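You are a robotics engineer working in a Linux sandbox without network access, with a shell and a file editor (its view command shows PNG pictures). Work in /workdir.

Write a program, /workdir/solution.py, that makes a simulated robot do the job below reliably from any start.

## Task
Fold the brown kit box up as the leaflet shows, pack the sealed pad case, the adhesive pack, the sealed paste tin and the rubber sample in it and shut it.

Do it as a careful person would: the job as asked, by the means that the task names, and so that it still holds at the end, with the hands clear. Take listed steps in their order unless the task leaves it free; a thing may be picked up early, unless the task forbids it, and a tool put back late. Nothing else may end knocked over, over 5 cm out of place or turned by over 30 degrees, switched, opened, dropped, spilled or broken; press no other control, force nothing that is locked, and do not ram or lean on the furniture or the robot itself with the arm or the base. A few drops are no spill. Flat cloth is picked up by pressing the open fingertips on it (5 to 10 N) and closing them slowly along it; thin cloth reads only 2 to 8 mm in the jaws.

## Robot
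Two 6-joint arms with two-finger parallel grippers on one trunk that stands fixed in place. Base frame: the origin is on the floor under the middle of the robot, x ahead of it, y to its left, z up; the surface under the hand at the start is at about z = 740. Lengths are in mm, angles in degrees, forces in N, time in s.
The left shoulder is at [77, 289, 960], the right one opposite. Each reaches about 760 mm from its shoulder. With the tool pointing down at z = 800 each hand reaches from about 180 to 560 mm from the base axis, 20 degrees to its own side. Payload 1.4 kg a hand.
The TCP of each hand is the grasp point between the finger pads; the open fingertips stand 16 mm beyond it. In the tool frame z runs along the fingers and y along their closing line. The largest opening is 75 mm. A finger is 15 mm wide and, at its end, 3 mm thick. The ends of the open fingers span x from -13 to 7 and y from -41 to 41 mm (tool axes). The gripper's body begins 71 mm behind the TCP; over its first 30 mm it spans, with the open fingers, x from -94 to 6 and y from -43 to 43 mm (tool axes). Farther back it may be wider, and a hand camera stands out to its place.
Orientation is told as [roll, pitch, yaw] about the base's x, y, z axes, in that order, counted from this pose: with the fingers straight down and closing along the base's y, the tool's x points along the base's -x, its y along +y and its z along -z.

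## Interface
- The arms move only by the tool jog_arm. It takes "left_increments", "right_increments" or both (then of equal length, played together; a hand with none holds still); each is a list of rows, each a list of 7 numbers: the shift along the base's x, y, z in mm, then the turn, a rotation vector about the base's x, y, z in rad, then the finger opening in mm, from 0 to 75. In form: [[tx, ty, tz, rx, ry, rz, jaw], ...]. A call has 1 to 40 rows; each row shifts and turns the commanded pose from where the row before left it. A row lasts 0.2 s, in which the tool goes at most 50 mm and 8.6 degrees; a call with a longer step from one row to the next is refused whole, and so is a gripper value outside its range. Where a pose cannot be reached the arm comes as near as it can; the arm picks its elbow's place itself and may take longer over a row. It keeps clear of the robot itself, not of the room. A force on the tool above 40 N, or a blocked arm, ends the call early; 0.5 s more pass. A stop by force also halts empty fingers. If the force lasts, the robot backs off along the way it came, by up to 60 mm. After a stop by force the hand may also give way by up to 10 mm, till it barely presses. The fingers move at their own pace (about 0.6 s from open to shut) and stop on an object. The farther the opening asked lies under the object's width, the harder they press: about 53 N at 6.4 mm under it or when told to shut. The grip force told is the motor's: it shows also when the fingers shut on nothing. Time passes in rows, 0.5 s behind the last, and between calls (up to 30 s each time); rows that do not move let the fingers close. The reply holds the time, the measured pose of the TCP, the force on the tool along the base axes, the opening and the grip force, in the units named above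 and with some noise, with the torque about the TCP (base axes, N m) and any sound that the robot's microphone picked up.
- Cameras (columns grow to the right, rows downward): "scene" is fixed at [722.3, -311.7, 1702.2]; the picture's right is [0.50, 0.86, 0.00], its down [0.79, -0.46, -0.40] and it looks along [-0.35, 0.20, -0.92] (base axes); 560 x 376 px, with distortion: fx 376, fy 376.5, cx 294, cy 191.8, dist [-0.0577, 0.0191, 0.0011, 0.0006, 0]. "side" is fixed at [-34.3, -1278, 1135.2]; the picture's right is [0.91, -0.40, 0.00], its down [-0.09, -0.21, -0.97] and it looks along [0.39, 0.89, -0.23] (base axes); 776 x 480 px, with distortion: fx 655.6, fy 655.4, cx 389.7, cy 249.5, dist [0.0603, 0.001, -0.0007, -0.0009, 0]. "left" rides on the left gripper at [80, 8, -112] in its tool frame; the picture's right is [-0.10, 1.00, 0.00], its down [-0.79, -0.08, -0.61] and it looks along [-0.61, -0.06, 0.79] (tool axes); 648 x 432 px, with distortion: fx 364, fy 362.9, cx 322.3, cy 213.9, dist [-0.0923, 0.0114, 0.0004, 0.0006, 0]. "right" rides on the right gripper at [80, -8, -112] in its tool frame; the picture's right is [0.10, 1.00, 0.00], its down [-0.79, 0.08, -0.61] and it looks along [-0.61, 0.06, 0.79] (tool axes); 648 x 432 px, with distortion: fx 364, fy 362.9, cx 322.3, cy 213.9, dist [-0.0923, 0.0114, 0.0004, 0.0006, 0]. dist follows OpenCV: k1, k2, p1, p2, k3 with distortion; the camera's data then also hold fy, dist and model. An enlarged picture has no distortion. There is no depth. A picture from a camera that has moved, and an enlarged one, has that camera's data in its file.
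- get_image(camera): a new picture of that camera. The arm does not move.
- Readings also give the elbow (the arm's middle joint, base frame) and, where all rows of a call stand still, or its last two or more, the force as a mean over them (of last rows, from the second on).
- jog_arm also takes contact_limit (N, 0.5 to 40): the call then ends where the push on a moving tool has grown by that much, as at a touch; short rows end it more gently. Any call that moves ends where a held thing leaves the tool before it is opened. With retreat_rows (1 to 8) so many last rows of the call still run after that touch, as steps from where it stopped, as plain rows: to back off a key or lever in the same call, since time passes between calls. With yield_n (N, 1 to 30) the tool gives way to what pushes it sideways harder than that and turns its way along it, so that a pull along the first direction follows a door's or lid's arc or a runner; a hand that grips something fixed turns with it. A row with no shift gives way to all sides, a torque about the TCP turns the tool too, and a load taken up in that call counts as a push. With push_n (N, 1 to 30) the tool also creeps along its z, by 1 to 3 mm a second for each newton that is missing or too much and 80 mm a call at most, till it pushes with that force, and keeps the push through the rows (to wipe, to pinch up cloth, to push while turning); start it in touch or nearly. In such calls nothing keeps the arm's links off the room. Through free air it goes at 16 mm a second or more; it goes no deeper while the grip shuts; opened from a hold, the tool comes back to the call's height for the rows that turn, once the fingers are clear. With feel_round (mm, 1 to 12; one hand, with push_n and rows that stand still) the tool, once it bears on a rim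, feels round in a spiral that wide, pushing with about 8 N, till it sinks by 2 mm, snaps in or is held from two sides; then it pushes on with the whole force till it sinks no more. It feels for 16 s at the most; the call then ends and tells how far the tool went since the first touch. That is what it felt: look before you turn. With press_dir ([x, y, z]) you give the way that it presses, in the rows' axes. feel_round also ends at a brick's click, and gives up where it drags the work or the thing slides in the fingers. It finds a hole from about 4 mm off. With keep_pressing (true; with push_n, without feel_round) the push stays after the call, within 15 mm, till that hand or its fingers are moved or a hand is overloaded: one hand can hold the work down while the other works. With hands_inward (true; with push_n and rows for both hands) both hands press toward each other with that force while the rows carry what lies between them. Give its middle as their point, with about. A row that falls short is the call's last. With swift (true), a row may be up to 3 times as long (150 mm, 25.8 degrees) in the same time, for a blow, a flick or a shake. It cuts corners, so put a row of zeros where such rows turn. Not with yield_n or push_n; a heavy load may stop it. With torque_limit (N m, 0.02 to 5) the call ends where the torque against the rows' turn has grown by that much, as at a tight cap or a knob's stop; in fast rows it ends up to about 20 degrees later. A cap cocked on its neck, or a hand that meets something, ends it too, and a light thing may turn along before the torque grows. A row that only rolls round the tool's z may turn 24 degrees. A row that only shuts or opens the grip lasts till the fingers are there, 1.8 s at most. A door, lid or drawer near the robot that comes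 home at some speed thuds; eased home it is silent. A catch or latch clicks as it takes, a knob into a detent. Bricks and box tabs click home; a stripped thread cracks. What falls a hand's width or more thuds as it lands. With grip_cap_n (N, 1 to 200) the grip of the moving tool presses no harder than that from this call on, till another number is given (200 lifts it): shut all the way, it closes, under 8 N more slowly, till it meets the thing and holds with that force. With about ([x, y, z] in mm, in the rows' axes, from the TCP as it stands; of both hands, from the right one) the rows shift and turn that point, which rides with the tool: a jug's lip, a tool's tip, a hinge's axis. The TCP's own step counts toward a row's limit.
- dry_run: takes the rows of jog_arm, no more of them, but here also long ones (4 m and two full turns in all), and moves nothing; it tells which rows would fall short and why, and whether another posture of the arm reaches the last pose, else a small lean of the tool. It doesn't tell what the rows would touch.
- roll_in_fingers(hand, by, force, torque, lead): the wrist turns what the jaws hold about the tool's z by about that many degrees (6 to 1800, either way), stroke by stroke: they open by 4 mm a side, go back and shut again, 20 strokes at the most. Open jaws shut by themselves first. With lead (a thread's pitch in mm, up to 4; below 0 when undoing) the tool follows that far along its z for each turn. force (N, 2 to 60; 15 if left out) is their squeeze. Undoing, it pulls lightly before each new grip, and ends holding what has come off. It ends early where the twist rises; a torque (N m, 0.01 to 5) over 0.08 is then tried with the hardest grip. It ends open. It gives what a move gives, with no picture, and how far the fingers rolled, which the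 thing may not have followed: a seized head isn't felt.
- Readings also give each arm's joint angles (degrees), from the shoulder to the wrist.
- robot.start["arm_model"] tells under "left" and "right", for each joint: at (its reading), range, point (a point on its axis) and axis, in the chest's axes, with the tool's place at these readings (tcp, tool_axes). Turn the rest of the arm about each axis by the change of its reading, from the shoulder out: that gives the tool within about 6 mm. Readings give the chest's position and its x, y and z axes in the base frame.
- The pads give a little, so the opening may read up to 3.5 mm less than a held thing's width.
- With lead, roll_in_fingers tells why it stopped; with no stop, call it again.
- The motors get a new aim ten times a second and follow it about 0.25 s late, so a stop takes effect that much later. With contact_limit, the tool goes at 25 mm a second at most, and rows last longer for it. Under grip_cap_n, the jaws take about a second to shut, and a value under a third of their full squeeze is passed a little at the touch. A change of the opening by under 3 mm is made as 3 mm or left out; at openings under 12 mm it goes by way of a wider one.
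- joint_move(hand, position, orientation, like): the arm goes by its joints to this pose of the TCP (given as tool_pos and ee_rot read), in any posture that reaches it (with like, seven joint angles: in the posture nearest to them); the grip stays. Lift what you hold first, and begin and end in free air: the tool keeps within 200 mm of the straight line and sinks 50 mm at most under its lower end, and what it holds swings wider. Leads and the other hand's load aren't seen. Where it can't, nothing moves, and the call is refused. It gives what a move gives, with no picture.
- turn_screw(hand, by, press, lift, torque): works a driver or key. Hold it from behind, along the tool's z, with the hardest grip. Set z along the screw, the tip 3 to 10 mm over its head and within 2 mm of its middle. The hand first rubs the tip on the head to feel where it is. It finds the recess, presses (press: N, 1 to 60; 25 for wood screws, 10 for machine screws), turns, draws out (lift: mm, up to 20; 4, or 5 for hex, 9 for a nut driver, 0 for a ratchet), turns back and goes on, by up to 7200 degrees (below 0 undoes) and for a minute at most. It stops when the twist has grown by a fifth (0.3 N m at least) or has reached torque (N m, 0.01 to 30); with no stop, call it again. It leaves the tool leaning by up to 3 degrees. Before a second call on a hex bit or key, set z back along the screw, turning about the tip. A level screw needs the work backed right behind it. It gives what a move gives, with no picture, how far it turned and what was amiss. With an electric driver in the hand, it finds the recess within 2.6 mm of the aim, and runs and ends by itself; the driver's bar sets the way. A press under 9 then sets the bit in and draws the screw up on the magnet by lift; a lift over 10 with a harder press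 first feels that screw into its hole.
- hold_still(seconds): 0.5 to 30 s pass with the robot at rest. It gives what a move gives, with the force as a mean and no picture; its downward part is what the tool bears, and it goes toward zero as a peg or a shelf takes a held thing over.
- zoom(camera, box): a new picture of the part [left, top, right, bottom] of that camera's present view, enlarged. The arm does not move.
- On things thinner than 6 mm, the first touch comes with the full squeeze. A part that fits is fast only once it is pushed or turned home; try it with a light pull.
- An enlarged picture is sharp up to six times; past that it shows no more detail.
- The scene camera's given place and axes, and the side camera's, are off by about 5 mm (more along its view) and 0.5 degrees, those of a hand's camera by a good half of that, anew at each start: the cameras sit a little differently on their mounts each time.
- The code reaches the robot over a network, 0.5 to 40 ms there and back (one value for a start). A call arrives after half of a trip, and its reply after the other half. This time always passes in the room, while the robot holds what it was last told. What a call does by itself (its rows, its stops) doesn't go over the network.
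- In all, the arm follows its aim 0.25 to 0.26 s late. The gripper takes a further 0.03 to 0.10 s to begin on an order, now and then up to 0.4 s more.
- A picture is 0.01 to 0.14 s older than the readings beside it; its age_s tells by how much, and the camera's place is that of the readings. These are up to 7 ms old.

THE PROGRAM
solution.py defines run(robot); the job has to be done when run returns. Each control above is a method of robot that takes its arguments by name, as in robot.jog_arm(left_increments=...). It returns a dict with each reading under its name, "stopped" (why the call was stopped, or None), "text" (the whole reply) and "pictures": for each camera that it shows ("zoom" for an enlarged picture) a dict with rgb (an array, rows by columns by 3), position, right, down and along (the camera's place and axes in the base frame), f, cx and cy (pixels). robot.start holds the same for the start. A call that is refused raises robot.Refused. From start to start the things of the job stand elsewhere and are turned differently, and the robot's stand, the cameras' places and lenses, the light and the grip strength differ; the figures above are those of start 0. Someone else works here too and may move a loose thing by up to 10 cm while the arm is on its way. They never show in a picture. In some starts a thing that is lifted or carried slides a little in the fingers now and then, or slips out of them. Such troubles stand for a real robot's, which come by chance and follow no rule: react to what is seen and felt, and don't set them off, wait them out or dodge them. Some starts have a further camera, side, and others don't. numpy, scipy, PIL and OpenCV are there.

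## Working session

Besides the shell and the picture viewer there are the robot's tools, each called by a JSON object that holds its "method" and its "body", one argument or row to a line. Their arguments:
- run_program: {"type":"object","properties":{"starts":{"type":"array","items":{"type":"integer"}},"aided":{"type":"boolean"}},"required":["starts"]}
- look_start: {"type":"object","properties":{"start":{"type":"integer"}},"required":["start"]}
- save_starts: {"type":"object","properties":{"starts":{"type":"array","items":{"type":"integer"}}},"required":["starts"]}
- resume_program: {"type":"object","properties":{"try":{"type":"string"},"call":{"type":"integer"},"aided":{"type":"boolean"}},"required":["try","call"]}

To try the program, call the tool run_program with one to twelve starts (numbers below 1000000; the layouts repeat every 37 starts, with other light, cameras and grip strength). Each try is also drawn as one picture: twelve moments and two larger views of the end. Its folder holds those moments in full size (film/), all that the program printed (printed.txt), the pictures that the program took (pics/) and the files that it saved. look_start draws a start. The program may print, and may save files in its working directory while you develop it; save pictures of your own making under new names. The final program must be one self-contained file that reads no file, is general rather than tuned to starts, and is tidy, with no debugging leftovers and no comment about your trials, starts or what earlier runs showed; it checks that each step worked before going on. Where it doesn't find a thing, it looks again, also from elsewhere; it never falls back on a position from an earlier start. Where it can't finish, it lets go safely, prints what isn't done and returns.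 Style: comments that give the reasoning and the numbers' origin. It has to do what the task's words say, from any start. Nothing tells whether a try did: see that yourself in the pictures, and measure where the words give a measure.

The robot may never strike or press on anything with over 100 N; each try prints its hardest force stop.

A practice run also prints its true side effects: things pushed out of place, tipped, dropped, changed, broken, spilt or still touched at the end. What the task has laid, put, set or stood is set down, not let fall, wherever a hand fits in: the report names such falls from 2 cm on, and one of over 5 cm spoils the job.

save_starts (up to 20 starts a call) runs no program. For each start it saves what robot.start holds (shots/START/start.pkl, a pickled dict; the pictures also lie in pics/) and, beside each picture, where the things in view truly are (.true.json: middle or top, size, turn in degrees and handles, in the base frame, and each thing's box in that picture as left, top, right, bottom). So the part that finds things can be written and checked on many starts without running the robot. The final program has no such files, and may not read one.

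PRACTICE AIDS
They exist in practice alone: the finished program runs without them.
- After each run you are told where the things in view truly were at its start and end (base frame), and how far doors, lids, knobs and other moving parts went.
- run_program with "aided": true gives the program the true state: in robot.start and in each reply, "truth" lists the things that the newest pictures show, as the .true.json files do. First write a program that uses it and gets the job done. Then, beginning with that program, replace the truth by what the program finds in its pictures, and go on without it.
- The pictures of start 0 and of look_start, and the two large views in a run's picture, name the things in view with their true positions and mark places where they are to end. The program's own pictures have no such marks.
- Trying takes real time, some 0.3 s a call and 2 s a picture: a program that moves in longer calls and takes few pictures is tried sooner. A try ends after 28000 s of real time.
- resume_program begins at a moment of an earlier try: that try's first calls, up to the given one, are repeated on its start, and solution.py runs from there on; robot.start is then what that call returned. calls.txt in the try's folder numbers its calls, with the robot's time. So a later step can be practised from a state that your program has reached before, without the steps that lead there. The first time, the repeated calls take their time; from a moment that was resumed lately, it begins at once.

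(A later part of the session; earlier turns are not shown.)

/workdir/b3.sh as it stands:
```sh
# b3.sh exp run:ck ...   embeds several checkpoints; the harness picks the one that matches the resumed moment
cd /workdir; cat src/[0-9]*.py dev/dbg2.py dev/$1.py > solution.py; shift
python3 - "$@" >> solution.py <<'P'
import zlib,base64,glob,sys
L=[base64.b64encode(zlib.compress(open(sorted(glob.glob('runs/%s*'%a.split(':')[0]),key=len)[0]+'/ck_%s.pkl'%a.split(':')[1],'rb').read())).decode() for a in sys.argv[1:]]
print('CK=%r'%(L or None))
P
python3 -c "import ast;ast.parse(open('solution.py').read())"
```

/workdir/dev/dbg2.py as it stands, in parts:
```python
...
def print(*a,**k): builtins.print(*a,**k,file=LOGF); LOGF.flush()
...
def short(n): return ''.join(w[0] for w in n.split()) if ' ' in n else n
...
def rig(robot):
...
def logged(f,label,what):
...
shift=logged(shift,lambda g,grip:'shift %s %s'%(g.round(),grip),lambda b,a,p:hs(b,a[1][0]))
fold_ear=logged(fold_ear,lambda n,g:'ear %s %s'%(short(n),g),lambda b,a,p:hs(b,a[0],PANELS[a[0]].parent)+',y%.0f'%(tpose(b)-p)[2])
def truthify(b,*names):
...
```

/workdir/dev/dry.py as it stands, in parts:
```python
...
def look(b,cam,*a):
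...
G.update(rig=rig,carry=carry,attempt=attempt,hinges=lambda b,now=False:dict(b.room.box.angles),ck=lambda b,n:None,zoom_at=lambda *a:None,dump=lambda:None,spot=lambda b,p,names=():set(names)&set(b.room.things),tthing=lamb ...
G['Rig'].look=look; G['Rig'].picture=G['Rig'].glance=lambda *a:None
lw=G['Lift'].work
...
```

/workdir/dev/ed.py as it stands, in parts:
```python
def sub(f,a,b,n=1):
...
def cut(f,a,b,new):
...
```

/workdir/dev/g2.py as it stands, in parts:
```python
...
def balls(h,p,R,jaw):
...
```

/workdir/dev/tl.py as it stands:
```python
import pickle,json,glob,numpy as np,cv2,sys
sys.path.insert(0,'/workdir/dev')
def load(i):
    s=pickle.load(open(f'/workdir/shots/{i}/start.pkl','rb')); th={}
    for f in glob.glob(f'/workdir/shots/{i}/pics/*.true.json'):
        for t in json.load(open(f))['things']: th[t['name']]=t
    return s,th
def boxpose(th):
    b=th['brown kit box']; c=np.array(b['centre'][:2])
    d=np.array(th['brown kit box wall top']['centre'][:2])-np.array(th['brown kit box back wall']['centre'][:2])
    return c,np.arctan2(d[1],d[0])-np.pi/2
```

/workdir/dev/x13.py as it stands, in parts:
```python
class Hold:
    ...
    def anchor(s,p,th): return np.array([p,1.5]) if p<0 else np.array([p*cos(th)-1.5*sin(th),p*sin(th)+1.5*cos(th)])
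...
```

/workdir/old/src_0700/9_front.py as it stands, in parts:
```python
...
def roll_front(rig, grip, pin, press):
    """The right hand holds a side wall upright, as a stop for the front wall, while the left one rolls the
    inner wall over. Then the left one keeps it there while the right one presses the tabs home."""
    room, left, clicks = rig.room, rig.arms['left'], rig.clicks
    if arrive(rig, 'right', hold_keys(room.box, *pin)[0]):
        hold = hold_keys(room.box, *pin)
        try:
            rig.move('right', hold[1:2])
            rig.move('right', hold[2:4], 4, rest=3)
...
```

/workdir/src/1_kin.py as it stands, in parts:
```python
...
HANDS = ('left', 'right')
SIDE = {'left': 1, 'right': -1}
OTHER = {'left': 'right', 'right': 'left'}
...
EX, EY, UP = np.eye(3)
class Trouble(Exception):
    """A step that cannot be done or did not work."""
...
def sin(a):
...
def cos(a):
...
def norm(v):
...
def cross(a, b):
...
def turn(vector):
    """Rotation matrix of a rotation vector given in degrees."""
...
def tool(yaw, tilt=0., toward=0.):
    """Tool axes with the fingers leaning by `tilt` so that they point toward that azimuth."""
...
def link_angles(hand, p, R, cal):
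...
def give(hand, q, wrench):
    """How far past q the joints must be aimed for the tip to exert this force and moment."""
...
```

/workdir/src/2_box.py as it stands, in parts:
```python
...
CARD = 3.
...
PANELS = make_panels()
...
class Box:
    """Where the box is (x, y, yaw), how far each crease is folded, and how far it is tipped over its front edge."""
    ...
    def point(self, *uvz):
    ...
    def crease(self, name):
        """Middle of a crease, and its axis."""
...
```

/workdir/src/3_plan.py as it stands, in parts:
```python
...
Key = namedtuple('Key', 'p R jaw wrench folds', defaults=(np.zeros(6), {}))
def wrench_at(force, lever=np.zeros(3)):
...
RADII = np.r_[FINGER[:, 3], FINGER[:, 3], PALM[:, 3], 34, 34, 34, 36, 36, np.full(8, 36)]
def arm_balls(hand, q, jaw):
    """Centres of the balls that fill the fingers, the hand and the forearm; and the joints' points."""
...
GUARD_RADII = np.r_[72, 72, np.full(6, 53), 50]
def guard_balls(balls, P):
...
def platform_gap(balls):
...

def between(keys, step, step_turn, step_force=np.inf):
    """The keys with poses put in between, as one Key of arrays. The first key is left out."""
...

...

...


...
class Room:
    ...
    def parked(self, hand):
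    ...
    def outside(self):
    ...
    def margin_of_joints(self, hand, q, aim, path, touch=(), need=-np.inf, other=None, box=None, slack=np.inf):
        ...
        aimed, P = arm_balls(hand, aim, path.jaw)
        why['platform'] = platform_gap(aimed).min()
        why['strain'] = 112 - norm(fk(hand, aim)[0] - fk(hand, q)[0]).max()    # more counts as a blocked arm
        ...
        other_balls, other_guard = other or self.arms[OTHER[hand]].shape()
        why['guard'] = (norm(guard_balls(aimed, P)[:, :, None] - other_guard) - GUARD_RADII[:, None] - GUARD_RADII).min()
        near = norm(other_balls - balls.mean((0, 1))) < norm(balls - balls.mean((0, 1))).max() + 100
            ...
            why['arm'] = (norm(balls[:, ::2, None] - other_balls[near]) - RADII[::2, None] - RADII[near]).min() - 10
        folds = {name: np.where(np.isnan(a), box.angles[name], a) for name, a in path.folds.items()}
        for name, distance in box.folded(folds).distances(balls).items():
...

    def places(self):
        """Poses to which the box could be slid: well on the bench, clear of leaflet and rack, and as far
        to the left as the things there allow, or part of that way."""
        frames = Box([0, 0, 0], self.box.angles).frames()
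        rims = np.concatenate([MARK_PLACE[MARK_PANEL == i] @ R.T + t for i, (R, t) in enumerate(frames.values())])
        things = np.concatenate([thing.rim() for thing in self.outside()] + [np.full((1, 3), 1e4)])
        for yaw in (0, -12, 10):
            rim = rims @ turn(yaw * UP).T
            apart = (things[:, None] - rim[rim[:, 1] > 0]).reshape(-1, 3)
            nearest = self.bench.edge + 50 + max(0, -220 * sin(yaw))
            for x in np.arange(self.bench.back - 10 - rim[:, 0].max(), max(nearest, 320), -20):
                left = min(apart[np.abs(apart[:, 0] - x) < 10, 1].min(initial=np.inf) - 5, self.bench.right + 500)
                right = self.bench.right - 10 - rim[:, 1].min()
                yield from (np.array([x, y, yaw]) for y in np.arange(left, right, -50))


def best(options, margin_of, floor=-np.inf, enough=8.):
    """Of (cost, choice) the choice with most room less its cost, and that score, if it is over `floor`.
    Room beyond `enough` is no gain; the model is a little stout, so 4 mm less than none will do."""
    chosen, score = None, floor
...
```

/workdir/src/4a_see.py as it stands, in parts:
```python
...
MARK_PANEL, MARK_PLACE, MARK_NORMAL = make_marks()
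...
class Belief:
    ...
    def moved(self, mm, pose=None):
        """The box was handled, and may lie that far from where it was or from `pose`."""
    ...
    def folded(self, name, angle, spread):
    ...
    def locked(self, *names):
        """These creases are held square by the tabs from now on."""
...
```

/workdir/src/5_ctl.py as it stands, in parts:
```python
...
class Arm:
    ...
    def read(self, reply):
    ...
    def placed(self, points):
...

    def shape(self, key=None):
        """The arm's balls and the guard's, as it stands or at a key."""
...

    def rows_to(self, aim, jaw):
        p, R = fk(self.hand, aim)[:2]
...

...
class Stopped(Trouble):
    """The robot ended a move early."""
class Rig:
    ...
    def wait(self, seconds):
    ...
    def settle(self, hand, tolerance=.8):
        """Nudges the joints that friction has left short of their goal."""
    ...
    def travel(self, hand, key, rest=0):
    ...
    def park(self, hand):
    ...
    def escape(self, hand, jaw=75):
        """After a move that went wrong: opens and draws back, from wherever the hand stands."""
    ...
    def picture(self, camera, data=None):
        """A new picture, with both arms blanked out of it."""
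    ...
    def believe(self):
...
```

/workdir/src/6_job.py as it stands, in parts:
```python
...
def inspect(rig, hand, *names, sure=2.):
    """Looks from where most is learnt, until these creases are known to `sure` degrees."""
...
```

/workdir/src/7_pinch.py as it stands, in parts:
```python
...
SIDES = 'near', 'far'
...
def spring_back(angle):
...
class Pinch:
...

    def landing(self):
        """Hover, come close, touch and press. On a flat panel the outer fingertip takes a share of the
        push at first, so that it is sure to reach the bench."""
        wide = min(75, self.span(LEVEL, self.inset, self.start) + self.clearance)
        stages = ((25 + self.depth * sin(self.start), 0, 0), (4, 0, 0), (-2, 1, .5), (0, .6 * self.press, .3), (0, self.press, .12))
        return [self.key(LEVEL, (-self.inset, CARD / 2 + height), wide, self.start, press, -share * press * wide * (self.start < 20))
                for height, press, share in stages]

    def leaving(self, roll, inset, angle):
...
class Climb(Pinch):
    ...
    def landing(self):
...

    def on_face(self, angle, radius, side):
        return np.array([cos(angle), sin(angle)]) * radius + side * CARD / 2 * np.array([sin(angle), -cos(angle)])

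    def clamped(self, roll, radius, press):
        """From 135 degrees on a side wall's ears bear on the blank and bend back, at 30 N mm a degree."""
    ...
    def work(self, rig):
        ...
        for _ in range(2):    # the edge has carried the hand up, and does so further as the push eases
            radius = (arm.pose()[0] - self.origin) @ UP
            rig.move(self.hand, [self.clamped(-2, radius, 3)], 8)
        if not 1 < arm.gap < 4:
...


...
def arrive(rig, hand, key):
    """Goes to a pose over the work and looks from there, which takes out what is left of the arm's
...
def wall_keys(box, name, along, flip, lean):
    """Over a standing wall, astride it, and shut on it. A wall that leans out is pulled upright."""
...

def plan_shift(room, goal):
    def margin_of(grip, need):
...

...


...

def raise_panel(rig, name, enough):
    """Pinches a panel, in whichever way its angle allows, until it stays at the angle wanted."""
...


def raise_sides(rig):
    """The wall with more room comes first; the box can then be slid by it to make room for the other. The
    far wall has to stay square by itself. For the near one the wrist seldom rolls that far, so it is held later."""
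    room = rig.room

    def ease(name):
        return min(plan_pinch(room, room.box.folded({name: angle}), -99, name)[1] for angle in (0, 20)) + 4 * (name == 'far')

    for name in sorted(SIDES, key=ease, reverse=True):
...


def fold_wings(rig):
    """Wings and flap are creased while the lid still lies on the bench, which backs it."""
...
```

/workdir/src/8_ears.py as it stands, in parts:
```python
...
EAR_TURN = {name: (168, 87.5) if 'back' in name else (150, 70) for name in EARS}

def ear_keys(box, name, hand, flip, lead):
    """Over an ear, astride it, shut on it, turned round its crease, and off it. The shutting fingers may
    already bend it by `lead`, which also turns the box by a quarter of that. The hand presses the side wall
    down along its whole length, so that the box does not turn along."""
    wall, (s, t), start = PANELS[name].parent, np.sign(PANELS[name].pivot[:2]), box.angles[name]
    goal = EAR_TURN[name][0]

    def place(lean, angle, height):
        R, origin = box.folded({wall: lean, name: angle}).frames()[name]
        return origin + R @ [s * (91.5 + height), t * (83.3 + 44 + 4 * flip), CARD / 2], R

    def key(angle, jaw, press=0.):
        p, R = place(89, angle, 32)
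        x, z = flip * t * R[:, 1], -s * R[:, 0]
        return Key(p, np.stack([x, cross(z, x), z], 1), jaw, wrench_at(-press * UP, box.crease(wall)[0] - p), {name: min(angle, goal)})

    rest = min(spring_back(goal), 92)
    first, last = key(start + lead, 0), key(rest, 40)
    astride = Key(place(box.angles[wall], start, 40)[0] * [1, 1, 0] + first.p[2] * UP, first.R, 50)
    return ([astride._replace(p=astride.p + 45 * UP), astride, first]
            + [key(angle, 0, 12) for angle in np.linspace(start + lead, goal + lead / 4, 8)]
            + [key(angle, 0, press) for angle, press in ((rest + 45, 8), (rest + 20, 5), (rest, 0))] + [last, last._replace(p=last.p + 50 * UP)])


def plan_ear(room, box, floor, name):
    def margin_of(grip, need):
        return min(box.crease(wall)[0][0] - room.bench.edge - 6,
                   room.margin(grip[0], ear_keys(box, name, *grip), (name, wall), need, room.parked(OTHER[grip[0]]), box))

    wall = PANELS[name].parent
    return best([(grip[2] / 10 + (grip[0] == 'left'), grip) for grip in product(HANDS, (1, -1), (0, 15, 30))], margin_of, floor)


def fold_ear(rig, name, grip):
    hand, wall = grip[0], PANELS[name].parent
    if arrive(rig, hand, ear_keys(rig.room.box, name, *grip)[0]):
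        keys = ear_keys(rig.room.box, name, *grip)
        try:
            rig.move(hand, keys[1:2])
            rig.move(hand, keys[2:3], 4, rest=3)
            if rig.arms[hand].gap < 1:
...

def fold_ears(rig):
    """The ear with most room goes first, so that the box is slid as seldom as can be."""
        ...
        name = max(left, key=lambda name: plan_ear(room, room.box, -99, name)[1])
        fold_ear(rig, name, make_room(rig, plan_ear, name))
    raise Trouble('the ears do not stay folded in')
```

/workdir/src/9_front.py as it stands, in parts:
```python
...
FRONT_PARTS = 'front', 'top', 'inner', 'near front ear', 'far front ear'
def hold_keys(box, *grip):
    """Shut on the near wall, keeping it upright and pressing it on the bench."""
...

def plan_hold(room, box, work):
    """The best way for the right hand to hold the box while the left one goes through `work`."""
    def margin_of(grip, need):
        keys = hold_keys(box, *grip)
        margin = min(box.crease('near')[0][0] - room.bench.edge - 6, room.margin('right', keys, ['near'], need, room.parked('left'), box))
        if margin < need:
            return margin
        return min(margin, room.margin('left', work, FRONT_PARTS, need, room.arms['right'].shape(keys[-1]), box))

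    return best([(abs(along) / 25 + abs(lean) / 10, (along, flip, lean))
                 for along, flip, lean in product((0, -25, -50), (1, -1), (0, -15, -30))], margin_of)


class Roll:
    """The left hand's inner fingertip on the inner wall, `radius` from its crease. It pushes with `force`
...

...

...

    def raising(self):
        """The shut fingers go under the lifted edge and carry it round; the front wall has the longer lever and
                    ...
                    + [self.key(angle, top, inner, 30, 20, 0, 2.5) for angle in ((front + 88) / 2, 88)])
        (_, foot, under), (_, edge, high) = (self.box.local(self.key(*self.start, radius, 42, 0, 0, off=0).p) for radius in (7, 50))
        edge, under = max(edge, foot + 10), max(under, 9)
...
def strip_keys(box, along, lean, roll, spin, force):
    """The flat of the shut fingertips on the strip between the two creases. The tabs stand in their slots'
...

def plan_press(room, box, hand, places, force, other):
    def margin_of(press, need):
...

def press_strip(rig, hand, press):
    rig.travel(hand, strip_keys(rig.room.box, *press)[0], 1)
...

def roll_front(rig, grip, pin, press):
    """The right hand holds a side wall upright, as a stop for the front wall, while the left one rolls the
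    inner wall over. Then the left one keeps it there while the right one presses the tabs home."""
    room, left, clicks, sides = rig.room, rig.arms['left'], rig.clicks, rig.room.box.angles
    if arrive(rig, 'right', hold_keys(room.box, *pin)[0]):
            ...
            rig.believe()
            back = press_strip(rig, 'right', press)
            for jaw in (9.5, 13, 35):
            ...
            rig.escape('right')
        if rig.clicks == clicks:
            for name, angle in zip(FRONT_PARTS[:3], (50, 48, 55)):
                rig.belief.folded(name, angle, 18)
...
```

```bash
cd /workdir; cat > /tmp/e1.py <<'E'
exec(open('/workdir/dev/ed.py').read())
P='src/3_plan.py'
sub(P,'''def between(keys,''','''def beyond(gap, wanted):
    """The room past what is wanted. Less than that counts as a tight fit, down to -4 for no gap at all."""
    return max(gap - wanted, 4 * (gap / wanted - 1))


def between(keys,''')
sub(P,"why['platform'] = platform_gap(aimed).min()","why['platform'] = beyond(platform_gap(aimed).min() + 2, 10)")
cut(P,"        why['guard'] = (norm(","        folds = {name: np.where",'''        apart = norm(guard_balls(aimed, P)[:, None, :, None] - other_guard[:, None]) - GUARD_RADII[:, None] - GUARD_RADII
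        why['guard'] = beyond(apart.min(), 20)    # the aim also leads by the joints' friction
        near = norm(other_balls - balls.mean((0, 1))) < norm(balls - balls.mean((0, 1))).max() + 60
        if near.any():
            radii = np.broadcast_to(RADII, near.shape)[near]
            why['arm'] = (norm(balls[:, ::2, None] - other_balls[near]) - RADII[::2, None] - radii).min() - 10
''')
cut(P,"    def places(self):","def best(",'''    def places(self):
        """(cost, pose) to which the box could be slid: well on the bench, clear of leaflet and rack, and as far
        to the left as the things there allow, or part of that way. At a cost it may nudge those things aside."""
        frames = Box([0, 0, 0], self.box.angles).frames()
        rims = np.concatenate([MARK_PLACE[MARK_PANEL == i] @ R.T + t for i, (R, t) in enumerate(frames.values())])
        things = np.concatenate([thing.rim() for thing in self.outside()] + [np.full((1, 3), 1e4)])
        for yaw in (0, -12, 10, -24):
            rim = rims @ turn(yaw * UP).T
            apart = (things[:, None] - rim[rim[:, 1] > 0]).reshape(-1, 3)
            nearest = self.bench.edge + 50 + max(0, -220 * sin(yaw))
            for x in np.arange(self.bench.back - 6 - rim[:, 0].max(), max(nearest, 320), -20):
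                left = min(apart[np.abs(apart[:, 0] - x) < 10, 1].min(initial=np.inf) - 5, self.bench.right + 500)
                for y in [left + 30, *np.arange(left, self.bench.right, -50)]:
                    pose = np.array([x, y, yaw])
                    if y + rim[:, 1].min() > self.bench.right - 10:
                        yield norm((pose - self.box.pose) * [1, 1, 2]) / 50 + abs(yaw) / 6 + 5 * (y > left), pose


''')
C='src/5_ctl.py'
cut(C,"    def shape(self, key=None):","    def rows_to(",'''    def shape(self, *keys):
        """The arm's balls and the guard's, as it stands or at each of these keys."""
        q, aim, jaw = self.goal[None], self.aim[None], np.array([self.jaw])
        if keys:
            p, R, jaw, wrench = (np.array([key[i] for key in keys], float) for i in range(4))
            q = link_angles(self.hand, p, R, self.cal)[0]
            aim = q + give(self.hand, q + self.cal[:6], wrench)
        return self.placed(arm_balls(self.hand, q + self.cal[:6], jaw)[0]), guard_balls(*arm_balls(self.hand, aim, jaw))

''')
F='src/7_pinch.py'
cut(F,"    def landing(self):\n        height = self.depth","    def on_face(",'''    def landing(self):
        """A panel that stands already needs no anchor."""
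        if self.start < 45:
            return super().landing()
        return [self.key(0, (self.depth * cos(self.start) / 2 - 30, self.depth * sin(self.start) + above), 60, self.start)
                for above in (25, -15, -15)]

''')
sub(F,'''        radius = (arm.pose()[0] - self.origin) @ UP
        hoped, upright =''','''        if radius < 22:    # too deep for the hand to roll far
            rig.move(self.hand, [self.clamped(0, height, 0)._replace(jaw=16) for height in (radius, 32)], 6)
            arm.jaw = 0
            rig.move(self.hand, [self.clamped(0, 32, 0)], rest=3)
        radius = (arm.pose()[0] - self.origin) @ UP
        hoped, upright =''')
cut(F,"def plan_shift(room, goal):","def raise_panel(",'''def pin_keys(box, u, v, spin, tilt, toward, jaw=0):
    """Over a spot of the flat blank, close to it, touching it, and pressing the fingertips on it."""
    p, R = box.point(u, v, CARD + 2 * sin(tilt)), box.axes @ tool(spin, tilt, toward)
    return [Key(p + 80 * UP, R, jaw), Key(p + 6 * UP, R, jaw)] + [Key(p, R, jaw, wrench_at(-push * UP)) for push in (1, 9)]


def slide_keys(box, name, *grip):
    return pin_keys(box, *grip) if name == 'floor' else wall_keys(box, name, *grip)


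def plan_shift(room, goal):
    """A grip on a standing wall. While there is none, the open fingertips drag the blank by its floor: the pads
    hold with a friction of 0.8, and the card on the bench with only 0.3."""
    def margin_of(grip, need):
        touch = grip[0], grip[0] + ' front ear', grip[0] + ' back ear', 'top', 'inner'
        return min(room.margin('right', slide_keys(box, *grip), touch, need, box=box, other=room.parked('left'))
                   for box in (room.box, Box(goal, room.box.angles)))

    walls = [name for name in SIDES if room.box.angles[name] > 50]
    grips = [(abs(grip[1]) / 50 + abs(grip[3]) / 5, grip) for grip in product(walls, (0, -50, 50), (1, -1), (0, 20, -20))]
    if not walls:
        grips = [(abs(u) / 30 + abs(spin - 20) / 40 + tilt / 5, ('floor', u, -40, spin, tilt, spin, 70))
                 for u, spin, tilt in product((0, -40, 40), (20, 60, -30), (0, 15))]
    return best(grips, margin_of)[0]


def shift(rig, goal, grip):
    """Slides the box, and sees where that leaves the things beside it."""
    room, arm, planned = rig.room, rig.arms['right'], rig.room.box
    if arrive(rig, 'right', slide_keys(planned, *grip)[0]):
        keys = slide_keys(room.box, *grip)
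        try:
            rig.move('right', keys[1:2])
            rig.move('right', keys[2:], 4, rest=3)
            if grip[0] == 'floor' or 1 < arm.gap < 5:
                start, keys = keys[3], slide_keys(Box(goal, room.box.angles), *grip)
                way = keys[3].p - start.p
                rub = wrench_at(-.3 * start.wrench[2] * way / max(norm(way), 10))
                rig.belief.moved(0, (goal + planned.pose) / 2)
                rig.move('right', [key._replace(wrench=key.wrench + rub) for key in (start, keys[3])], 6, rest=1)
                rig.belief.moved(0, goal)
            rig.move('right', keys[1:2], 6, rest=1, grip_cap_n=200)
            rig.move('right', keys[:1])
        except Stopped as stop:
            print(stop)
            rig.escape('right')
            rig.belief.moved(25)
        rig.belief.moved(12)
        if grip[0] in SIDES:
            rig.belief.folded(grip[0], planned.angles[grip[0]], 3)
    inspect(rig, 'right')
    spot(rig, rig.picture('scene'), [thing.name for thing in room.outside()])


def make_room(rig, planner, *task, good=-1.):
    """A plan for the task. If there is no good one, the box is first slid to where there is."""
    room = rig.room
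    for _ in range(3):
        plan, score = planner(room, room.box, -np.inf, *task)
        move, score = None, score + 3
        if plan is not None and score - 3 > good:
            break
        for cost, pose in sorted(room.places(), key=lambda place: place[0]):
            there, gain = planner(room, Box(pose, room.box.angles), score + cost, *task)
            grip = there and plan_shift(room, pose)
            if grip:
                move, score = (pose, grip), gain - cost
        if move is None:
            break
        shift(rig, *move)
        good = -12
    else:
        plan = planner(room, room.box, -np.inf, *task)[0]
    if plan is None:
        raise Trouble(f'no room for the hands ({task[0]})')
    return plan


''')
cut(F,"def raise_sides(rig):","def fold_wings(",'''def raise_sides(rig):
    """The far wall has to stay square by itself, and the wrist only rolls that far while the near one still
    lies flat. For the near one it seldom does, so that one is held upright later."""
    raise_panel(rig, 'far', 85)
    raise_panel(rig, 'near', 63)


''')
E_='src/8_ears.py'
cut(E_,"def ear_keys(","def fold_ears(",'''def ear_keys(box, name, hand, flip, lead):
    """Over an ear, astride it, shut on it, turned round its crease, and off it. The shutting fingers may
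    already bend it by `lead`."""
    wall, (s, t), start = PANELS[name].parent, np.sign(PANELS[name].pivot[:2]), box.angles[name]
    goal = EAR_TURN[name][0]

    def place(lean, angle, height):
        R, origin = box.folded({wall: lean, name: angle}).frames()[name]
        return origin + R @ [s * (91.5 + height), t * (83.3 + 44 + 4 * flip), CARD / 2], R

    def key(angle, jaw, press=0.):
        p, R = place(89, angle, 32)
        x, z = flip * t * R[:, 1], -s * R[:, 0]
        return Key(p, np.stack([x, cross(z, x), z], 1), jaw, wrench_at(-press * UP, box.crease(wall)[0] - p), {name: angle})

    rest = min(spring_back(goal), 92)
    first, last = key(start + lead, 0), key(rest, 40)
    astride = Key(place(box.angles[wall], start, 40)[0] * [1, 1, 0] + first.p[2] * UP, first.R, 50)
    return ([astride._replace(p=astride.p + 45 * UP), astride, first]
            + [key(angle, 0, 5) for angle in np.linspace(start + lead, goal, 8)]
            + [key(angle, 0, press) for angle, press in ((rest + 45, 5), (rest + 20, 3), (rest, 0))] + [last, last._replace(p=last.p + 50 * UP)])


def plan_pin(room, box, hand, pivot, work):
    """How this hand best keeps the blank from turning about `pivot`, while the other one goes through `work`."""
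    def margin_of(pin, need):
        return min(box.point(*pin[:2], 0)[0] - room.bench.edge - 10,
                   room.margin(hand, pin_keys(box, *pin), ('floor', 'front', 'back', 'lid'), need, swept, box))

    swept, side = room.arms[OTHER[hand]].shape(*work), SIDE[hand]
    spots = [(u, side * v) for u, v in product((-55, 0, 55), (20, 60, 110, 170, 230)) if side * v < 120]
    levers = {spot: norm(spot - pivot[:2]) for spot in spots}
    return best([(tilt / 15 + abs(spin) / 60 + max(220 - levers[spot], 0) / 30, (*spot, side * spin, tilt, -side * toward))
                 for spot in spots if levers[spot] > 125 for spin, tilt, toward in ((0, 0, 0), (0, 25, 60), (60, 25, 90), (-45, 35, 60))],
                margin_of, -12)


def plan_ear(room, box, floor, name):
    def margin_of(grip, need):
        keys = ear_keys(box, name, *grip)
        margin = min(box.crease(wall)[0][0] - room.bench.edge - 6, room.margin(grip[0], keys, (name, wall), need, room.parked(OTHER[grip[0]]), box))
        if margin < need:
            return margin
        pins[grip], score = plan_pin(room, box, OTHER[grip[0]], PANELS[name].pivot * [91.5 / 118.6, 1, 0], keys[:11])
        return min(margin, 3 + score / 2) if pins[grip] else -np.inf

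    wall, pins = PANELS[name].parent, {}
    grip, score = best([(grip[2] / 10, grip) for grip in product(HANDS, (1, -1), (0, 15, 30))], margin_of, floor)
    return grip and (grip, pins[grip]), score


def fold_ear(rig, name, grip, pin):
    """One hand pins the blank, which would otherwise turn along, and the other one turns the ear."""
    room, hand, wall = rig.room, grip[0], PANELS[name].parent
    if arrive(rig, OTHER[hand], pin_keys(room.box, *pin)[0]):
        hold = pin_keys(room.box, *pin)
        try:
            rig.move(OTHER[hand], hold[1:2])
            rig.move(OTHER[hand], hold[2:], 4)
            rig.belief.moved(2)
            rig.travel(hand, ear_keys(room.box, name, *grip)[0], 1)
            rig.look(hand)
            keys = ear_keys(room.box, name, *grip)
            rig.move(hand, keys[1:2])
            rig.move(hand, keys[2:3], 4, rest=3)
            if rig.arms[hand].gap < 1:
                raise Stopped(f'the {name} was not caught')
            rig.belief.folded(name, EAR_TURN[name][1] + 6, 10)
            rig.move(hand, keys[3:11], 14)
            rig.wait(7 if 'back' in name else 3)
            rig.move(hand, keys[11:14], 14)
            rig.move(hand, keys[14:15], rest=2)
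            rig.move(hand, keys[15:])
            rig.move(OTHER[hand], hold[1::-1])
        except Stopped as stop:
            print(stop)
            rig.escape(hand)
            rig.escape(OTHER[hand], 0)
        rig.belief.moved(8)
        rig.belief.folded(wall, room.box.angles[wall], 3)
        rig.park(OTHER[hand])
    inspect(rig, hand, name, sure=3)


''')
sub(E_,"fold_ear(rig, name, make_room(rig, plan_ear, name))","fold_ear(rig, name, *make_room(rig, plan_ear, name))")
G='src/9_front.py'
cut(G,"def plan_hold(","class Roll:",'''def plan_hold(room, box, work):
    """The best way for the right hand to hold the box while the left one goes through `work`."""
    def margin_of(grip, need):
        return min(box.crease('near')[0][0] - room.bench.edge - 6, room.margin('right', hold_keys(box, *grip), ['near'], need, swept, box))

    swept = room.arms['left'].shape(*work)
    return best([(abs(along) / 25 + abs(lean) / 10, (along, flip, lean))
                 for along, flip, lean in product((0, -25, -50), (1, -1), (0, -15, -30))], margin_of)


''')
cut(G,"    def raising(self):","        (_, foot, under)",'''    def behind(self, front, off, force):
        """The hand wide open, with its outer fingertip on the front wall."""
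        folds = dict(zip(FRONT_PARTS, (front, *self.start[1:])))
        R, t = self.box.folded(folds).frames()['front']
        axes = self.key(*self.start, 0, 42, 0, 0).R
        lever = 37.5 * axes[:, 1]
        return Key(t + R @ [self.along, PANELS['front'].pivot[1] + 38, -off] - lever, axes, 75, wrench_at(force * R[:, 2], lever), folds)

    def raising(self):
        """The shut fingers go under the lifted edge and carry it round; the front wall has the longer lever and
        rises first. Once the inner wall overhangs, after a try that failed, the outer finger does that."""
        def level(out, height, push=0.):
            return self.key(*self.start, 0, 42, 0, 0)._replace(p=self.box.point(self.along, out, height), wrench=wrench_at(push * (UP - v)))

        v, (front, top, inner) = self.box.axes[:, 1], self.start
        if top + inner > 65:
            near = self.behind(front, 8, 0)
            return ([near._replace(p=near.p - 75 * near.R[:, 2]), near] + [self.behind(angle, 1, 4) for angle in ((front + 88) / 2, 88)]
                    + [self.key(89, top, inner, 40 if top + inner > 84 else 22, 25, None, 1, 0, 4)])
''')
cut(G,"def plan_press(","def press_strip(",'''def plan_press(room, box, places, force, other):
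    def margin_of(press, need):
        return min(box.point(press[0], 83, 0)[0] - room.bench.edge - 10,
                   room.margin('right', strip_keys(box, *press), FRONT_PARTS + SIDES, need, other, box))

    return best([(abs(lean) / 10 + abs(roll - 5) / 10, (along, lean, roll, spin, force))
                 for along, lean, roll, spin in product(places, (0, 10, 20, -10, -20), (0, 10, 20), (-90, 90))], margin_of)


def plan_front(room, box, floor, name):
    def left_margin(grip, need):
        work = Roll(box, *grip).keys()
        margin = min(box.point(grip[0], 83, 0)[0] - room.bench.edge - 6, room.margin('left', work, FRONT_PARTS, need, room.parked('right'), box))
        if margin < need:
            return margin
        places = [u for u in (60, 74, -60, -74) if abs(u - grip[0]) > 70]
        press, first = plan_press(room, box.folded(work[-3].folds), places, 18, room.arms['left'].shape(work[-3]))
        pin, second = plan_hold(room, box, work) if press else (None, -np.inf)
        others[grip] = pin, press
        return min(margin, 3 + min(first, second) / 2)

    others = {}
    grip, score = best([(abs(along + 20) / 25 + abs(lean + 12) / 8, (along, lean))
                        for along, lean in product((-15, -35, -55, 10, 35), (-5, -15, -28))], left_margin, floor)
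    return grip and (grip, *others[grip]), score


''')
cut(G,"def press_strip(","def roll_front(",'''def press_strip(rig, press):
    """Returns the way back."""
    rig.travel('right', strip_keys(rig.room.box, *press)[0], 1)
    rig.look('right')
    keys = strip_keys(rig.room.box, *press)
    rig.move('right', keys[1:2], 6, rest=1)
    rig.settle('right')
    rig.move('right', keys[2:], 4, rest=3)
    return keys[2::-1]


def check_front(rig, clicked):
    """Without a click the wall may well have sprung open again, about half way."""
    if not clicked:
        for name, angle in zip(FRONT_PARTS[:3], (65, 55, 75)):
            rig.belief.folded(name, angle, 22)
        for name in SIDES + FRONT_PARTS[3:]:
            rig.belief.folded(name, 84, 6)
    rig.belief.moved(8)
    rig.believe()
    rig.park('right')
    inspect(rig, 'left', *FRONT_PARTS[:3], sure=5)


''')
sub(G,"    room, left, clicks, sides = rig.room, rig.arms['left'], rig.clicks, rig.room.box.angles","    room, left, clicks = rig.room, rig.arms['left'], rig.clicks")
sub(G,"back = press_strip(rig, 'right', press)","back = press_strip(rig, press)")
cut(G,"        if rig.clicks == clicks:\n",None,'''        check_front(rig, rig.clicks > clicks)


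def level_strip(rig):
    rig.park('left')
    press = plan_press(rig.room, rig.room.box, (0, -35, -65), 27, rig.room.parked('left'))[0]
    if press:
        with suppress(Stopped):
            rig.move('right', press_strip(rig, press), 8)
        rig.escape('right')


def fold_front(rig):
    """The tabs click home. A wall that stands without that may only be jammed, and has to bear two presses."""
    room, clicks, presses = rig.room, rig.clicks, 0
    for _ in range(10):
        if room.box.angles['front'] < 84 or room.box.angles['top'] + room.box.angles['inner'] < 160:
            clicks, presses = rig.clicks, 0
            roll_front(rig, *make_room(rig, plan_front, 'front wall'))
        elif presses == 2 or presses and rig.clicks > clicks:
            rig.belief.locked(*FRONT_PARTS, *SIDES)
            rig.believe()
            return
        else:
            level_strip(rig)
            presses += 1
            check_front(rig, rig.clicks > clicks)
    raise Trouble('the tabs do not catch in their slots')
''')
sub('dev/dbg2.py',"fold_ear=logged(fold_ear,lambda n,g:'ear %s %s'%(short(n),g)","fold_ear=logged(fold_ear,lambda n,g,pin:'ear %s %s %s'%(short(n),g,pin)")
E
python3 /tmp/e1.py; grep -n "def locked" -A12 src/4a_see.py; grep -n "def folded" -B12 -A10 src/4a_see.py; sh b3.sh f1; timeout 500 python3 dev/dry.py 5; cat /tmp/dry/log5.txt | cut -c1-150 | grep -v '^    '
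```

```text
190:    def locked(self, *names):
191-        """These creases are held square by the tabs from now on."""
192-        for name in names:
193-            self.folded(name, 89.5, .2)
194-            self.loose[HINGES.index(name)] = False
195-
196-    def camera(self, picture, x=None):
197-        cal = (self.x if x is None else x)[self.PART[picture.camera]]
198-        if picture.links is None:
199-            return picture.position + cal[:3], turn(cal[3:]) @ picture.axes
200-        p, R = true_pose(picture.camera, picture.links, cal)
201-        place, axes = MOUNT[picture.camera]
202-        return p + R @ (place + cal[6:9]), R @ turn(cal[9:12]) @ axes
173-    def doubt(self, name):
174-        return np.sqrt(np.diag(self.P)[self.PART['angles']][HINGES.index(name)])
175-
176-    def loosen(self, part, spread):
177-        self.P[self.PART[part], self.PART[part]] += np.square(spread)
178-
179-    def moved(self, mm, pose=None):
180-        """The box was handled, and may lie that far from where it was or from `pose`."""
181-        self.loosen('pose', [mm, mm, mm / 3])
182-        if pose is not None:
183-            self.x[self.PART['pose']] = pose
184-
185:    def folded(self, name, angle, spread):
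186-        i = self.PART['angles'][HINGES.index(name)]
187-        self.P[i], self.P[:, i] = 0, 0
188-        self.x[i], self.P[i, i] = angle, spread ** 2
189-
190-    def locked(self, *names):
191-        """These creases are held square by the tabs from now on."""
192-        for name in names:
193-            self.folded(name, 89.5, .2)
194-            self.loose[HINGES.index(name)] = False
195-
5 DONE front=90 top=90 inner=90 back=87 lid=88 flap=75 near=90 nfe=90 nbe=94 nw=88 far=90 ffe=90 fbe=94 fw=90
   cpu 74 sim 873
Lift far ('right', 0, -1, 40) | 67/0/0 67/0/0 2/0/0 4/0/0 4/0/0 75/0/0 => 15 d 0 0 0 t26
Climb far ('right', 0, -1, 59) | 69/0/15 69/0/15 2/0/15 2/0/15 2/0/15 16/0/15 2/0/15 2/0/15 2/0/15 60/0/15 60/0/15 => 90 d 0 0 0 t59
Lift near ('right', 60, 1, 40) | 67/0/0 67/0/0 2/0/0 4/0/0 4/0/0 75/0/0 => 15 d 0 0 0 t77
Climb near ('right', 0, 1, 40) | 69/0/15 69/0/15 2/0/15 2/0/15 2/0/15 16/0/15 2/0/15 2/0/15 2/0/15 60/0/15 60/0/15 => 77 d 0 0 0 t105
== raise the side walls near=77 far=90 ffe=-18 fbe=-18 [ 395. -190.  -15.] [0. 0. 0.]
Lift top ('right', -50, 1, 40) | 74/0/0,0,0 74/0/0,0,0 2/0/0,0,0 4/0/0,0,0 4/0/0,0,0 75/0/0,0,0 => 0,15,0 d 0 0 0 t125
ear fbe ('right', 1, 0) (-55, 110, 0, 25, -60) | 2/0/-18,90,y0 2/0/-18,90,y0 50/0/-18,90,y0 2/0/-18,90,y0 2/0/-18,90,y0 2/0/-18,90,y0 40/0/-18,90,y0 4
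ear nbe ('right', -1, 15) (0, 110, 0, 25, -60) | 2/0/0,77,y0 2/0/0,77,y0 50/0/0,77,y0 2/0/0,77,y0 2/0/0,77,y0 2/0/0,77,y0 40/0/0,77,y0 40/0/0,77,y0 2/
shift [ 379. -158.    0.] ('near', 0, 1, 0) | 75/0/77 2/0/77 2/0/77 75/0/77 75/0/77 => 77 d 0 0 0 t228
ear nfe ('left', -1, 30) (-55, -170, 0, 0, 0) | 2/0/0,77,y0 2/0/0,77,y0 50/0/0,77,y0 2/0/0,77,y0 2/0/0,77,y0 2/0/0,77,y0 40/0/0,77,y0 40/0/0,77,y0 2/0
shift [ 339. -131.    0.] ('far', 0, 1, 0) | 75/0/90 2/0/90 2/0/90 75/0/90 75/0/90 => 90 d 0 0 0 t281
ear ffe ('left', 1, 0) (0, -170, 0, 0, 0) | 2/0/-18,90,y0 2/0/-18,90,y0 50/0/-18,90,y0 2/0/-18,90,y0 2/0/-18,90,y0 2/0/-18,90,y0 40/0/-18,90,y0 40/0/-
== fold the ears in top=15 near=77 nfe=76 nbe=94 far=90 ffe=76 fbe=94 [ 339. -131.    0.] [0. 0. 0.]
shift [ 419. -158.    0.] ('far', 0, 1, 0) | 75/0/90 2/0/90 2/0/90 75/0/90 75/0/90 => 90 d 0 0 0 t336
roll_front (-55, -15) (-50, 1, -30) (74, 10, 20, -90, 18) n147 [ 419. -158.    0.]
== roll the front wall over front=90 top=90 inner=90 near=90 nfe=90 nbe=94 far=90 ffe=90 fbe=94 [ 419. -158.    0.] [0. 0. 0.]
Lift nw ('right', 0, -1, 40) | 59/0/0 59/0/0 2/0/0 4/0/0 4/0/0 75/0/0 => 15 d 0 0 0 t466
Lift fw ('right', 0, 1, 40) | 59/0/0 59/0/0 2/0/0 4/0/0 4/0/0 75/0/0 => 15 d 0 0 0 t487
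Climb fw ('right', 0, 1, 59) | 61/0/15 61/0/15 2/0/15 2/0/15 2/0/15 16/0/15 2/0/15 2/0/15 2/0/15 60/0/15 60/0/15 => 90 d 0 0 0 t519
Climb nw ('right', 0, 1, 34) | 61/0/15 61/0/15 2/0/15 2/0/15 2/0/15 16/0/15 2/0/15 2/0/15 2/0/15 60/0/15 60/0/15 => 73 d 0 0 0 t552
Flatten nw ('right', 0, 1, 35) | 75/0/73 75/0/73 75/0/73 70/0/73 63/0/73 55/0/73 46/0/73 39/0/73 33/0/73 28/0/73 24/0/73 63/0/73 75/0/73 => 88 d 0 0 0
shift [ 418. -102.    0.] ('near', 0, 1, 0) | 75/0/90 2/0/90 2/0/90 75/0/90 75/0/90 => 90 d 0 0 0 t598
Lift flap ('right', 55, -1, 40) | 59/0/0 59/0/0 2/0/0 4/0/0 4/0/0 75/0/0 => 15 d 0 0 0 t618
Climb flap ('right', 0, -1, 2) | 61/0/15 61/0/15 2/0/15 2/0/15 2/0/15 16/0/15 2/0/15 2/0/15 2/0/15 60/0/15 60/0/15 => 53 d 0 0 0 t647
== fold the wings and the flap front=90 top=90 inner=90 flap=53 near=90 nfe=90 nbe=94 nw=88 far=90 ffe=90 fbe=94 fw=90 [ 418. -102.    0.] [0. 0. 0.]
lift_lid -15 (-30, 84) n317 [ 418. -102.    0.]
== raise the lid front=90 top=90 inner=90 back=40 lid=8 flap=53 near=90 nfe=90 nbe=94 nw=88 far=90 ffe=90 fbe=94 fw=90 [ 418. -102.    0.] [0. 0. 0.]
carry pad case[ 430.   73. -163.] left 25 46 -343 pad case[ 378. -142.  450.] 270 n332 [ 418. -102.    0.]
carry adhesive pack[551. 139.  76.] left 15 32 -104 adhesive pack[378. -73. 180.] 0 n351 [ 418. -102.    0.]
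carry paste tin[329.  84. 125.] right 15 46 55 paste tin[ 458. -142.   90.] 90 n366 [ 418. -102.    0.]
carry rubber sample[585.  33. -10.] left 42 40 -27 rubber sample[458. -73. 270.] 270 n383 [ 418. -102.    0.]
== pack the four things front=90 top=90 inner=90 back=40 lid=8 flap=53 near=90 nfe=90 nbe=94 nw=88 far=90 ffe=90 fbe=94 fw=90 [ 418. -102.    0.] [0. 
tuck_lid -28 -15 n402 [ 418. -102.    0.]
== shut the lid front=90 top=90 inner=90 back=87 lid=88 flap=75 near=90 nfe=90 nbe=94 nw=88 far=90 ffe=90 fbe=94 fw=90 [ 418. -102.    0.] [0. 0. 0.]
DONE front=90 top=90 inner=90 back=87 lid=88 flap=75 near=90 nfe=90 nbe=94 nw=88 far=90 ffe=90 fbe=94 fw=90
```

```bash
cd /workdir; sed -i 's/rig.belief.folded(name, 84, 6)/rig.belief.folded(name, 82, 9)/' src/9_front.py; sh b3.sh f1; cat > dev/dryall.sh <<'E'
# dryall.sh LAST layouts...   two processes; summary in /tmp/dry/out{0,1}.txt
cd /workdir; L=$1; shift; A=""; B=""; i=0
for x in "$@"; do if [ $((i%2)) = 0 ]; then A="$A $x"; else B="$B $x"; fi; i=$((i+1)); done
export OMP_NUM_THREADS=1 OPENBLAS_NUM_THREADS=1
LAST=$L python3 dev/dry.py $A > /tmp/dry/out0.txt 2>&1 &
LAST=$L python3 dev/dry.py $B > /tmp/dry/out1.txt 2>&1
wait; cat /tmp/dry/out0.txt /tmp/dry/out1.txt | tr '\n' ' ' | sed 's/DONE [^c]*cpu/ok cpu/g; s/sim \([0-9]*\) /sim \1\n/g' | cut -c1-400
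E
sed -i "s/^G\['Rig'\].look=look/G['LAST']=int(os.environ.get('LAST',9)); G['Rig'].look=look/" dev/dry.py
sh dev/dryall.sh 4 1 4 17 18 22 23 25 30 0 33
```

```text
1 STOP fold the ears in no room for the hands (near front ear)    cpu 26 sim 246
17 ok cpu 120 sim 474
22 ok cpu 87 sim 507
25 STOP fold the ears in no room for the hands (near front ear)    cpu 17 sim 215
0 ok cpu 81 sim 444
4 ok cpu 48 sim 517
18 ok cpu 63 sim 502
23 STOP fold the ears in no room for the hands (near front ear)    cpu 20 sim 210
30 ok cpu 49 sim 473
33 ok cpu 78 sim 444
```

```bash
cd /workdir; for i in 1 25 23; do grep -v '^    ' /tmp/dry/log$i.txt | sed 's/|.*=>/=>/' | cut -c1-220; done; cat dev/off.py | head -40; cat dev/furn.py
```

```text
shift [ 407. -194.    0.] ('floor', 0, -40, 20, 0, 20, 70) => nan d 0 0 0 t21
Lift far ('right', 0, -1, 40) => 15 d 0 0 0 t40
Climb far ('right', 0, -1, 59) => 90 d 0 0 0 t72
shift [ 459. -196.    0.] ('far', 0, 1, 0) => 90 d 0 0 0 t86
Lift near ('right', 0, -1, 40) => 15 d 0 0 0 t107
Climb near ('right', 0, 1, 28) => 70 d 0 0 0 t134
== raise the side walls near=70 far=90 ffe=-18 fbe=-18 [ 459. -196.    0.] [0. 0. 0.]
Lift top ('right', -50, 1, 40) => 0,15,0 d 0 0 0 t154
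ear fbe ('right', 1, 0) (-55, 110, 0, 25, -60) => 94,90,y0 d 0 0 0 t201
ear nbe ('right', -1, 0) (0, 110, 0, 25, -60) => 94,70,y0 d 0 0 0 t246
   no room at [ 459. -196.    0.] Bench(edge=np.float64(349.99999999999994), back=np.float64(697.0), right=np.float64(-578.0)) {'top': 15, 'near': 70, 'nbe': 94, 'far': 90, 'fbe': 94}
STOP fold the ears in no room for the hands (near front ear)
shift [ 410. -191.    0.] ('floor', 0, -40, 20, 0, 20, 70) => nan d 0 0 0 t20
Lift far ('right', 0, -1, 40) => 15 d 0 0 0 t39
Climb far ('right', 0, -1, 59) => 90 d 0 0 0 t71
shift [ 462. -189.    0.] ('far', 0, 1, 0) => 90 d 0 0 0 t85
Lift near ('right', 0, 1, 34) => 15 d 0 0 0 t108
Climb near ('right', 0, 1, 28) => 70 d 0 0 0 t136
== raise the side walls near=70 far=90 ffe=-18 fbe=-18 [ 462. -189.    0.] [0. 0. 0.]
shift [ 422. -189.    0.] ('near', 0, 1, 0) => 70 d 0 0 0 t150
Lift top ('right', -50, 1, 40) => 0,15,0 d 0 0 0 t169
ear fbe ('right', 1, 0) (0, 110, 0, 25, -60) => 94,90,y0 d 0 0 0 t215
   no room at [ 422. -189.    0.] Bench(edge=np.float64(353.0), back=np.float64(700.0), right=np.float64(-538.0)) {'top': 15, 'near': 70, 'far': 90, 'fbe': 94}
STOP fold the ears in no room for the hands (near front ear)
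shift [ 408. -163.    0.] ('floor', 0, -40, 20, 0, 20, 70) => nan d 0 0 0 t19
Lift far ('right', 0, -1, 40) => 15 d 0 0 0 t38
Climb far ('right', 0, -1, 59) => 90 d 0 0 0 t70
shift [ 460. -164.    0.] ('far', 50, 1, 0) => 90 d 0 0 0 t85
Lift near ('right', 0, 1, 34) => 15 d 0 0 0 t104
Climb near ('right', 0, 1, 28) => 70 d 0 0 0 t130
== raise the side walls near=70 far=90 ffe=-18 fbe=-18 [ 460. -164.    0.] [0. 0. 0.]
shift [ 420. -161.    0.] ('near', 0, 1, 0) => 70 d 0 0 0 t143
Lift top ('right', -50, 1, 40) => 0,15,0 d 0 0 0 t163
ear fbe ('right', 1, 0) (0, 110, 0, 25, -60) => 94,90,y0 d 0 0 0 t210
   no room at [ 420. -161.    0.] Bench(edge=np.float64(351.0), back=np.float64(698.0), right=np.float64(-542.0)) {'top': 15, 'near': 70, 'far': 90, 'fbe': 94}
STOP fold the ears in no room for the hands (near front ear)
import sys,pickle,glob,json,time
for f in sorted(glob.glob('/workdir/src/[0-9]*.py')): exec(compile(open(f).read(),f,'exec'))
np.set_printoptions(precision=1,suppress=True,linewidth=200)
exec(open('/workdir/dev/tl.py').read())
class FR:
    def __init__(s,st): s.start=st
def setpose(a,key):
    q=link_angles(a.hand,key.p,key.R,a.cal)[0]; a.q=a.goal=q; a.aim=q+give(a.hand,q,key.wrench); a.jaw=key.jaw; a.p,a.R=fk(a.hand,q)[:2]; a.sent=(a.p,a.R)
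exec(open('/workdir/dev/furn.py').read())
def fake(i):
    s,th=load(i); c,y=boxpose(th); b=Rig(FR(s)); b.room.box=Box([*c,wrap(np.degrees(y))]); furnish(b,i,th)
    for h in HANDS: setpose(b.arms[h],PARK[h])
    return b
def overlay(bel,pic,fit=None):
    eye,axes=bel.camera(pic); e=visible_edges(bel.box(),eye); q=pic.pixels(e.point,eye,axes)
    im=((np.exp(pic.logs)-12)*(.6+.4*pic.free[...,None])).clip(0,255).astype(np.uint8)[...,::-1].copy()
    for (x,y),w,o in zip(q,e.wide,e.outline): cv2.circle(im,(int(x*8),int(y*8)),9,(0,0,255) if w else (255,0,255) if o else (255,80,0),-1,cv2.LINE_AA,3)
    return im
def sheet(ims,cols,w=480):
    ims=[cv2.resize(a,(w,w*2//3),interpolation=cv2.INTER_AREA) for a in ims]
    while len(ims)%cols: ims.append(ims[0]*0)
    cv2.imwrite('/tmp/m.png',np.vstack([np.hstack(ims[i:i+cols]) for i in range(0,len(ims),cols)]))
import zlib,os
def looks(run):
    d=sorted(glob.glob(f'/workdir/runs/{run}*'))[0]; L=pickle.loads(zlib.decompress(open(d+'/looks.pkl','rb').read())); J=[]
    for f in sorted(glob.glob(d+'/pics/*.json'),key=lambda f:int(os.path.basename(f).split('_')[0])):
        if 'true' in f or 'zoom' in f: continue
        j=json.load(open(f)); J.append((f,j))
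    out=[]; k=0
    for cam,links,free,x,P,x1,(pos,truth) in L:
        m=[i for i in range(len(J)) if J[i][0].endswith(cam+'.json') and norm(np.array(J[i][1]['position'])-pos)<.08]
        if not m or cam=='scene': out.append(None); continue
        i=next((i for i in m if i>k),m[-1]); k=i; f,j=J[i]
        def make(f=f,j=j,cam=cam,links=links,free=free,x=x,P=P):
            j=dict(j,rgb=cv2.imread(f[:-4]+'png')[...,::-1]); p=Picture(cam,j); p.links=links; p.free=np.unpackbits(free)[:p.free.size].reshape(p.free.shape).astype(np.float32)
            b=Belief(); b.x,b.P=x.copy(),P.astype(float); return p,b
        out.append((os.path.basename(f)[:-5],make,truth,x1))
    return [o for o in out if o]
def ckload(run,name):
    st=pickle.load(open(sorted(glob.glob(f'/workdir/runs/{run}*'))[0]+f'/ck_{name}.pkl','rb')); b=Rig.__new__(Rig); b.arms={}

def furnish(b,i,th,G=globals()):
    x,y=b.room.box.pose[:2]; e,k=pickle.load(open('/workdir/dev/bench.pkl','rb'))[i]; e=e if i==31 else k-347
    b.room.bench=G['Bench'](x+e,x+e+347,y-350)
    for n in G['KINDS']:
        T=th.get(n) or th.get('sealed '+n)
        if T: b.room.things[n]=G['Thing'](n,[*T['centre'][:2],T['yaw']])
```

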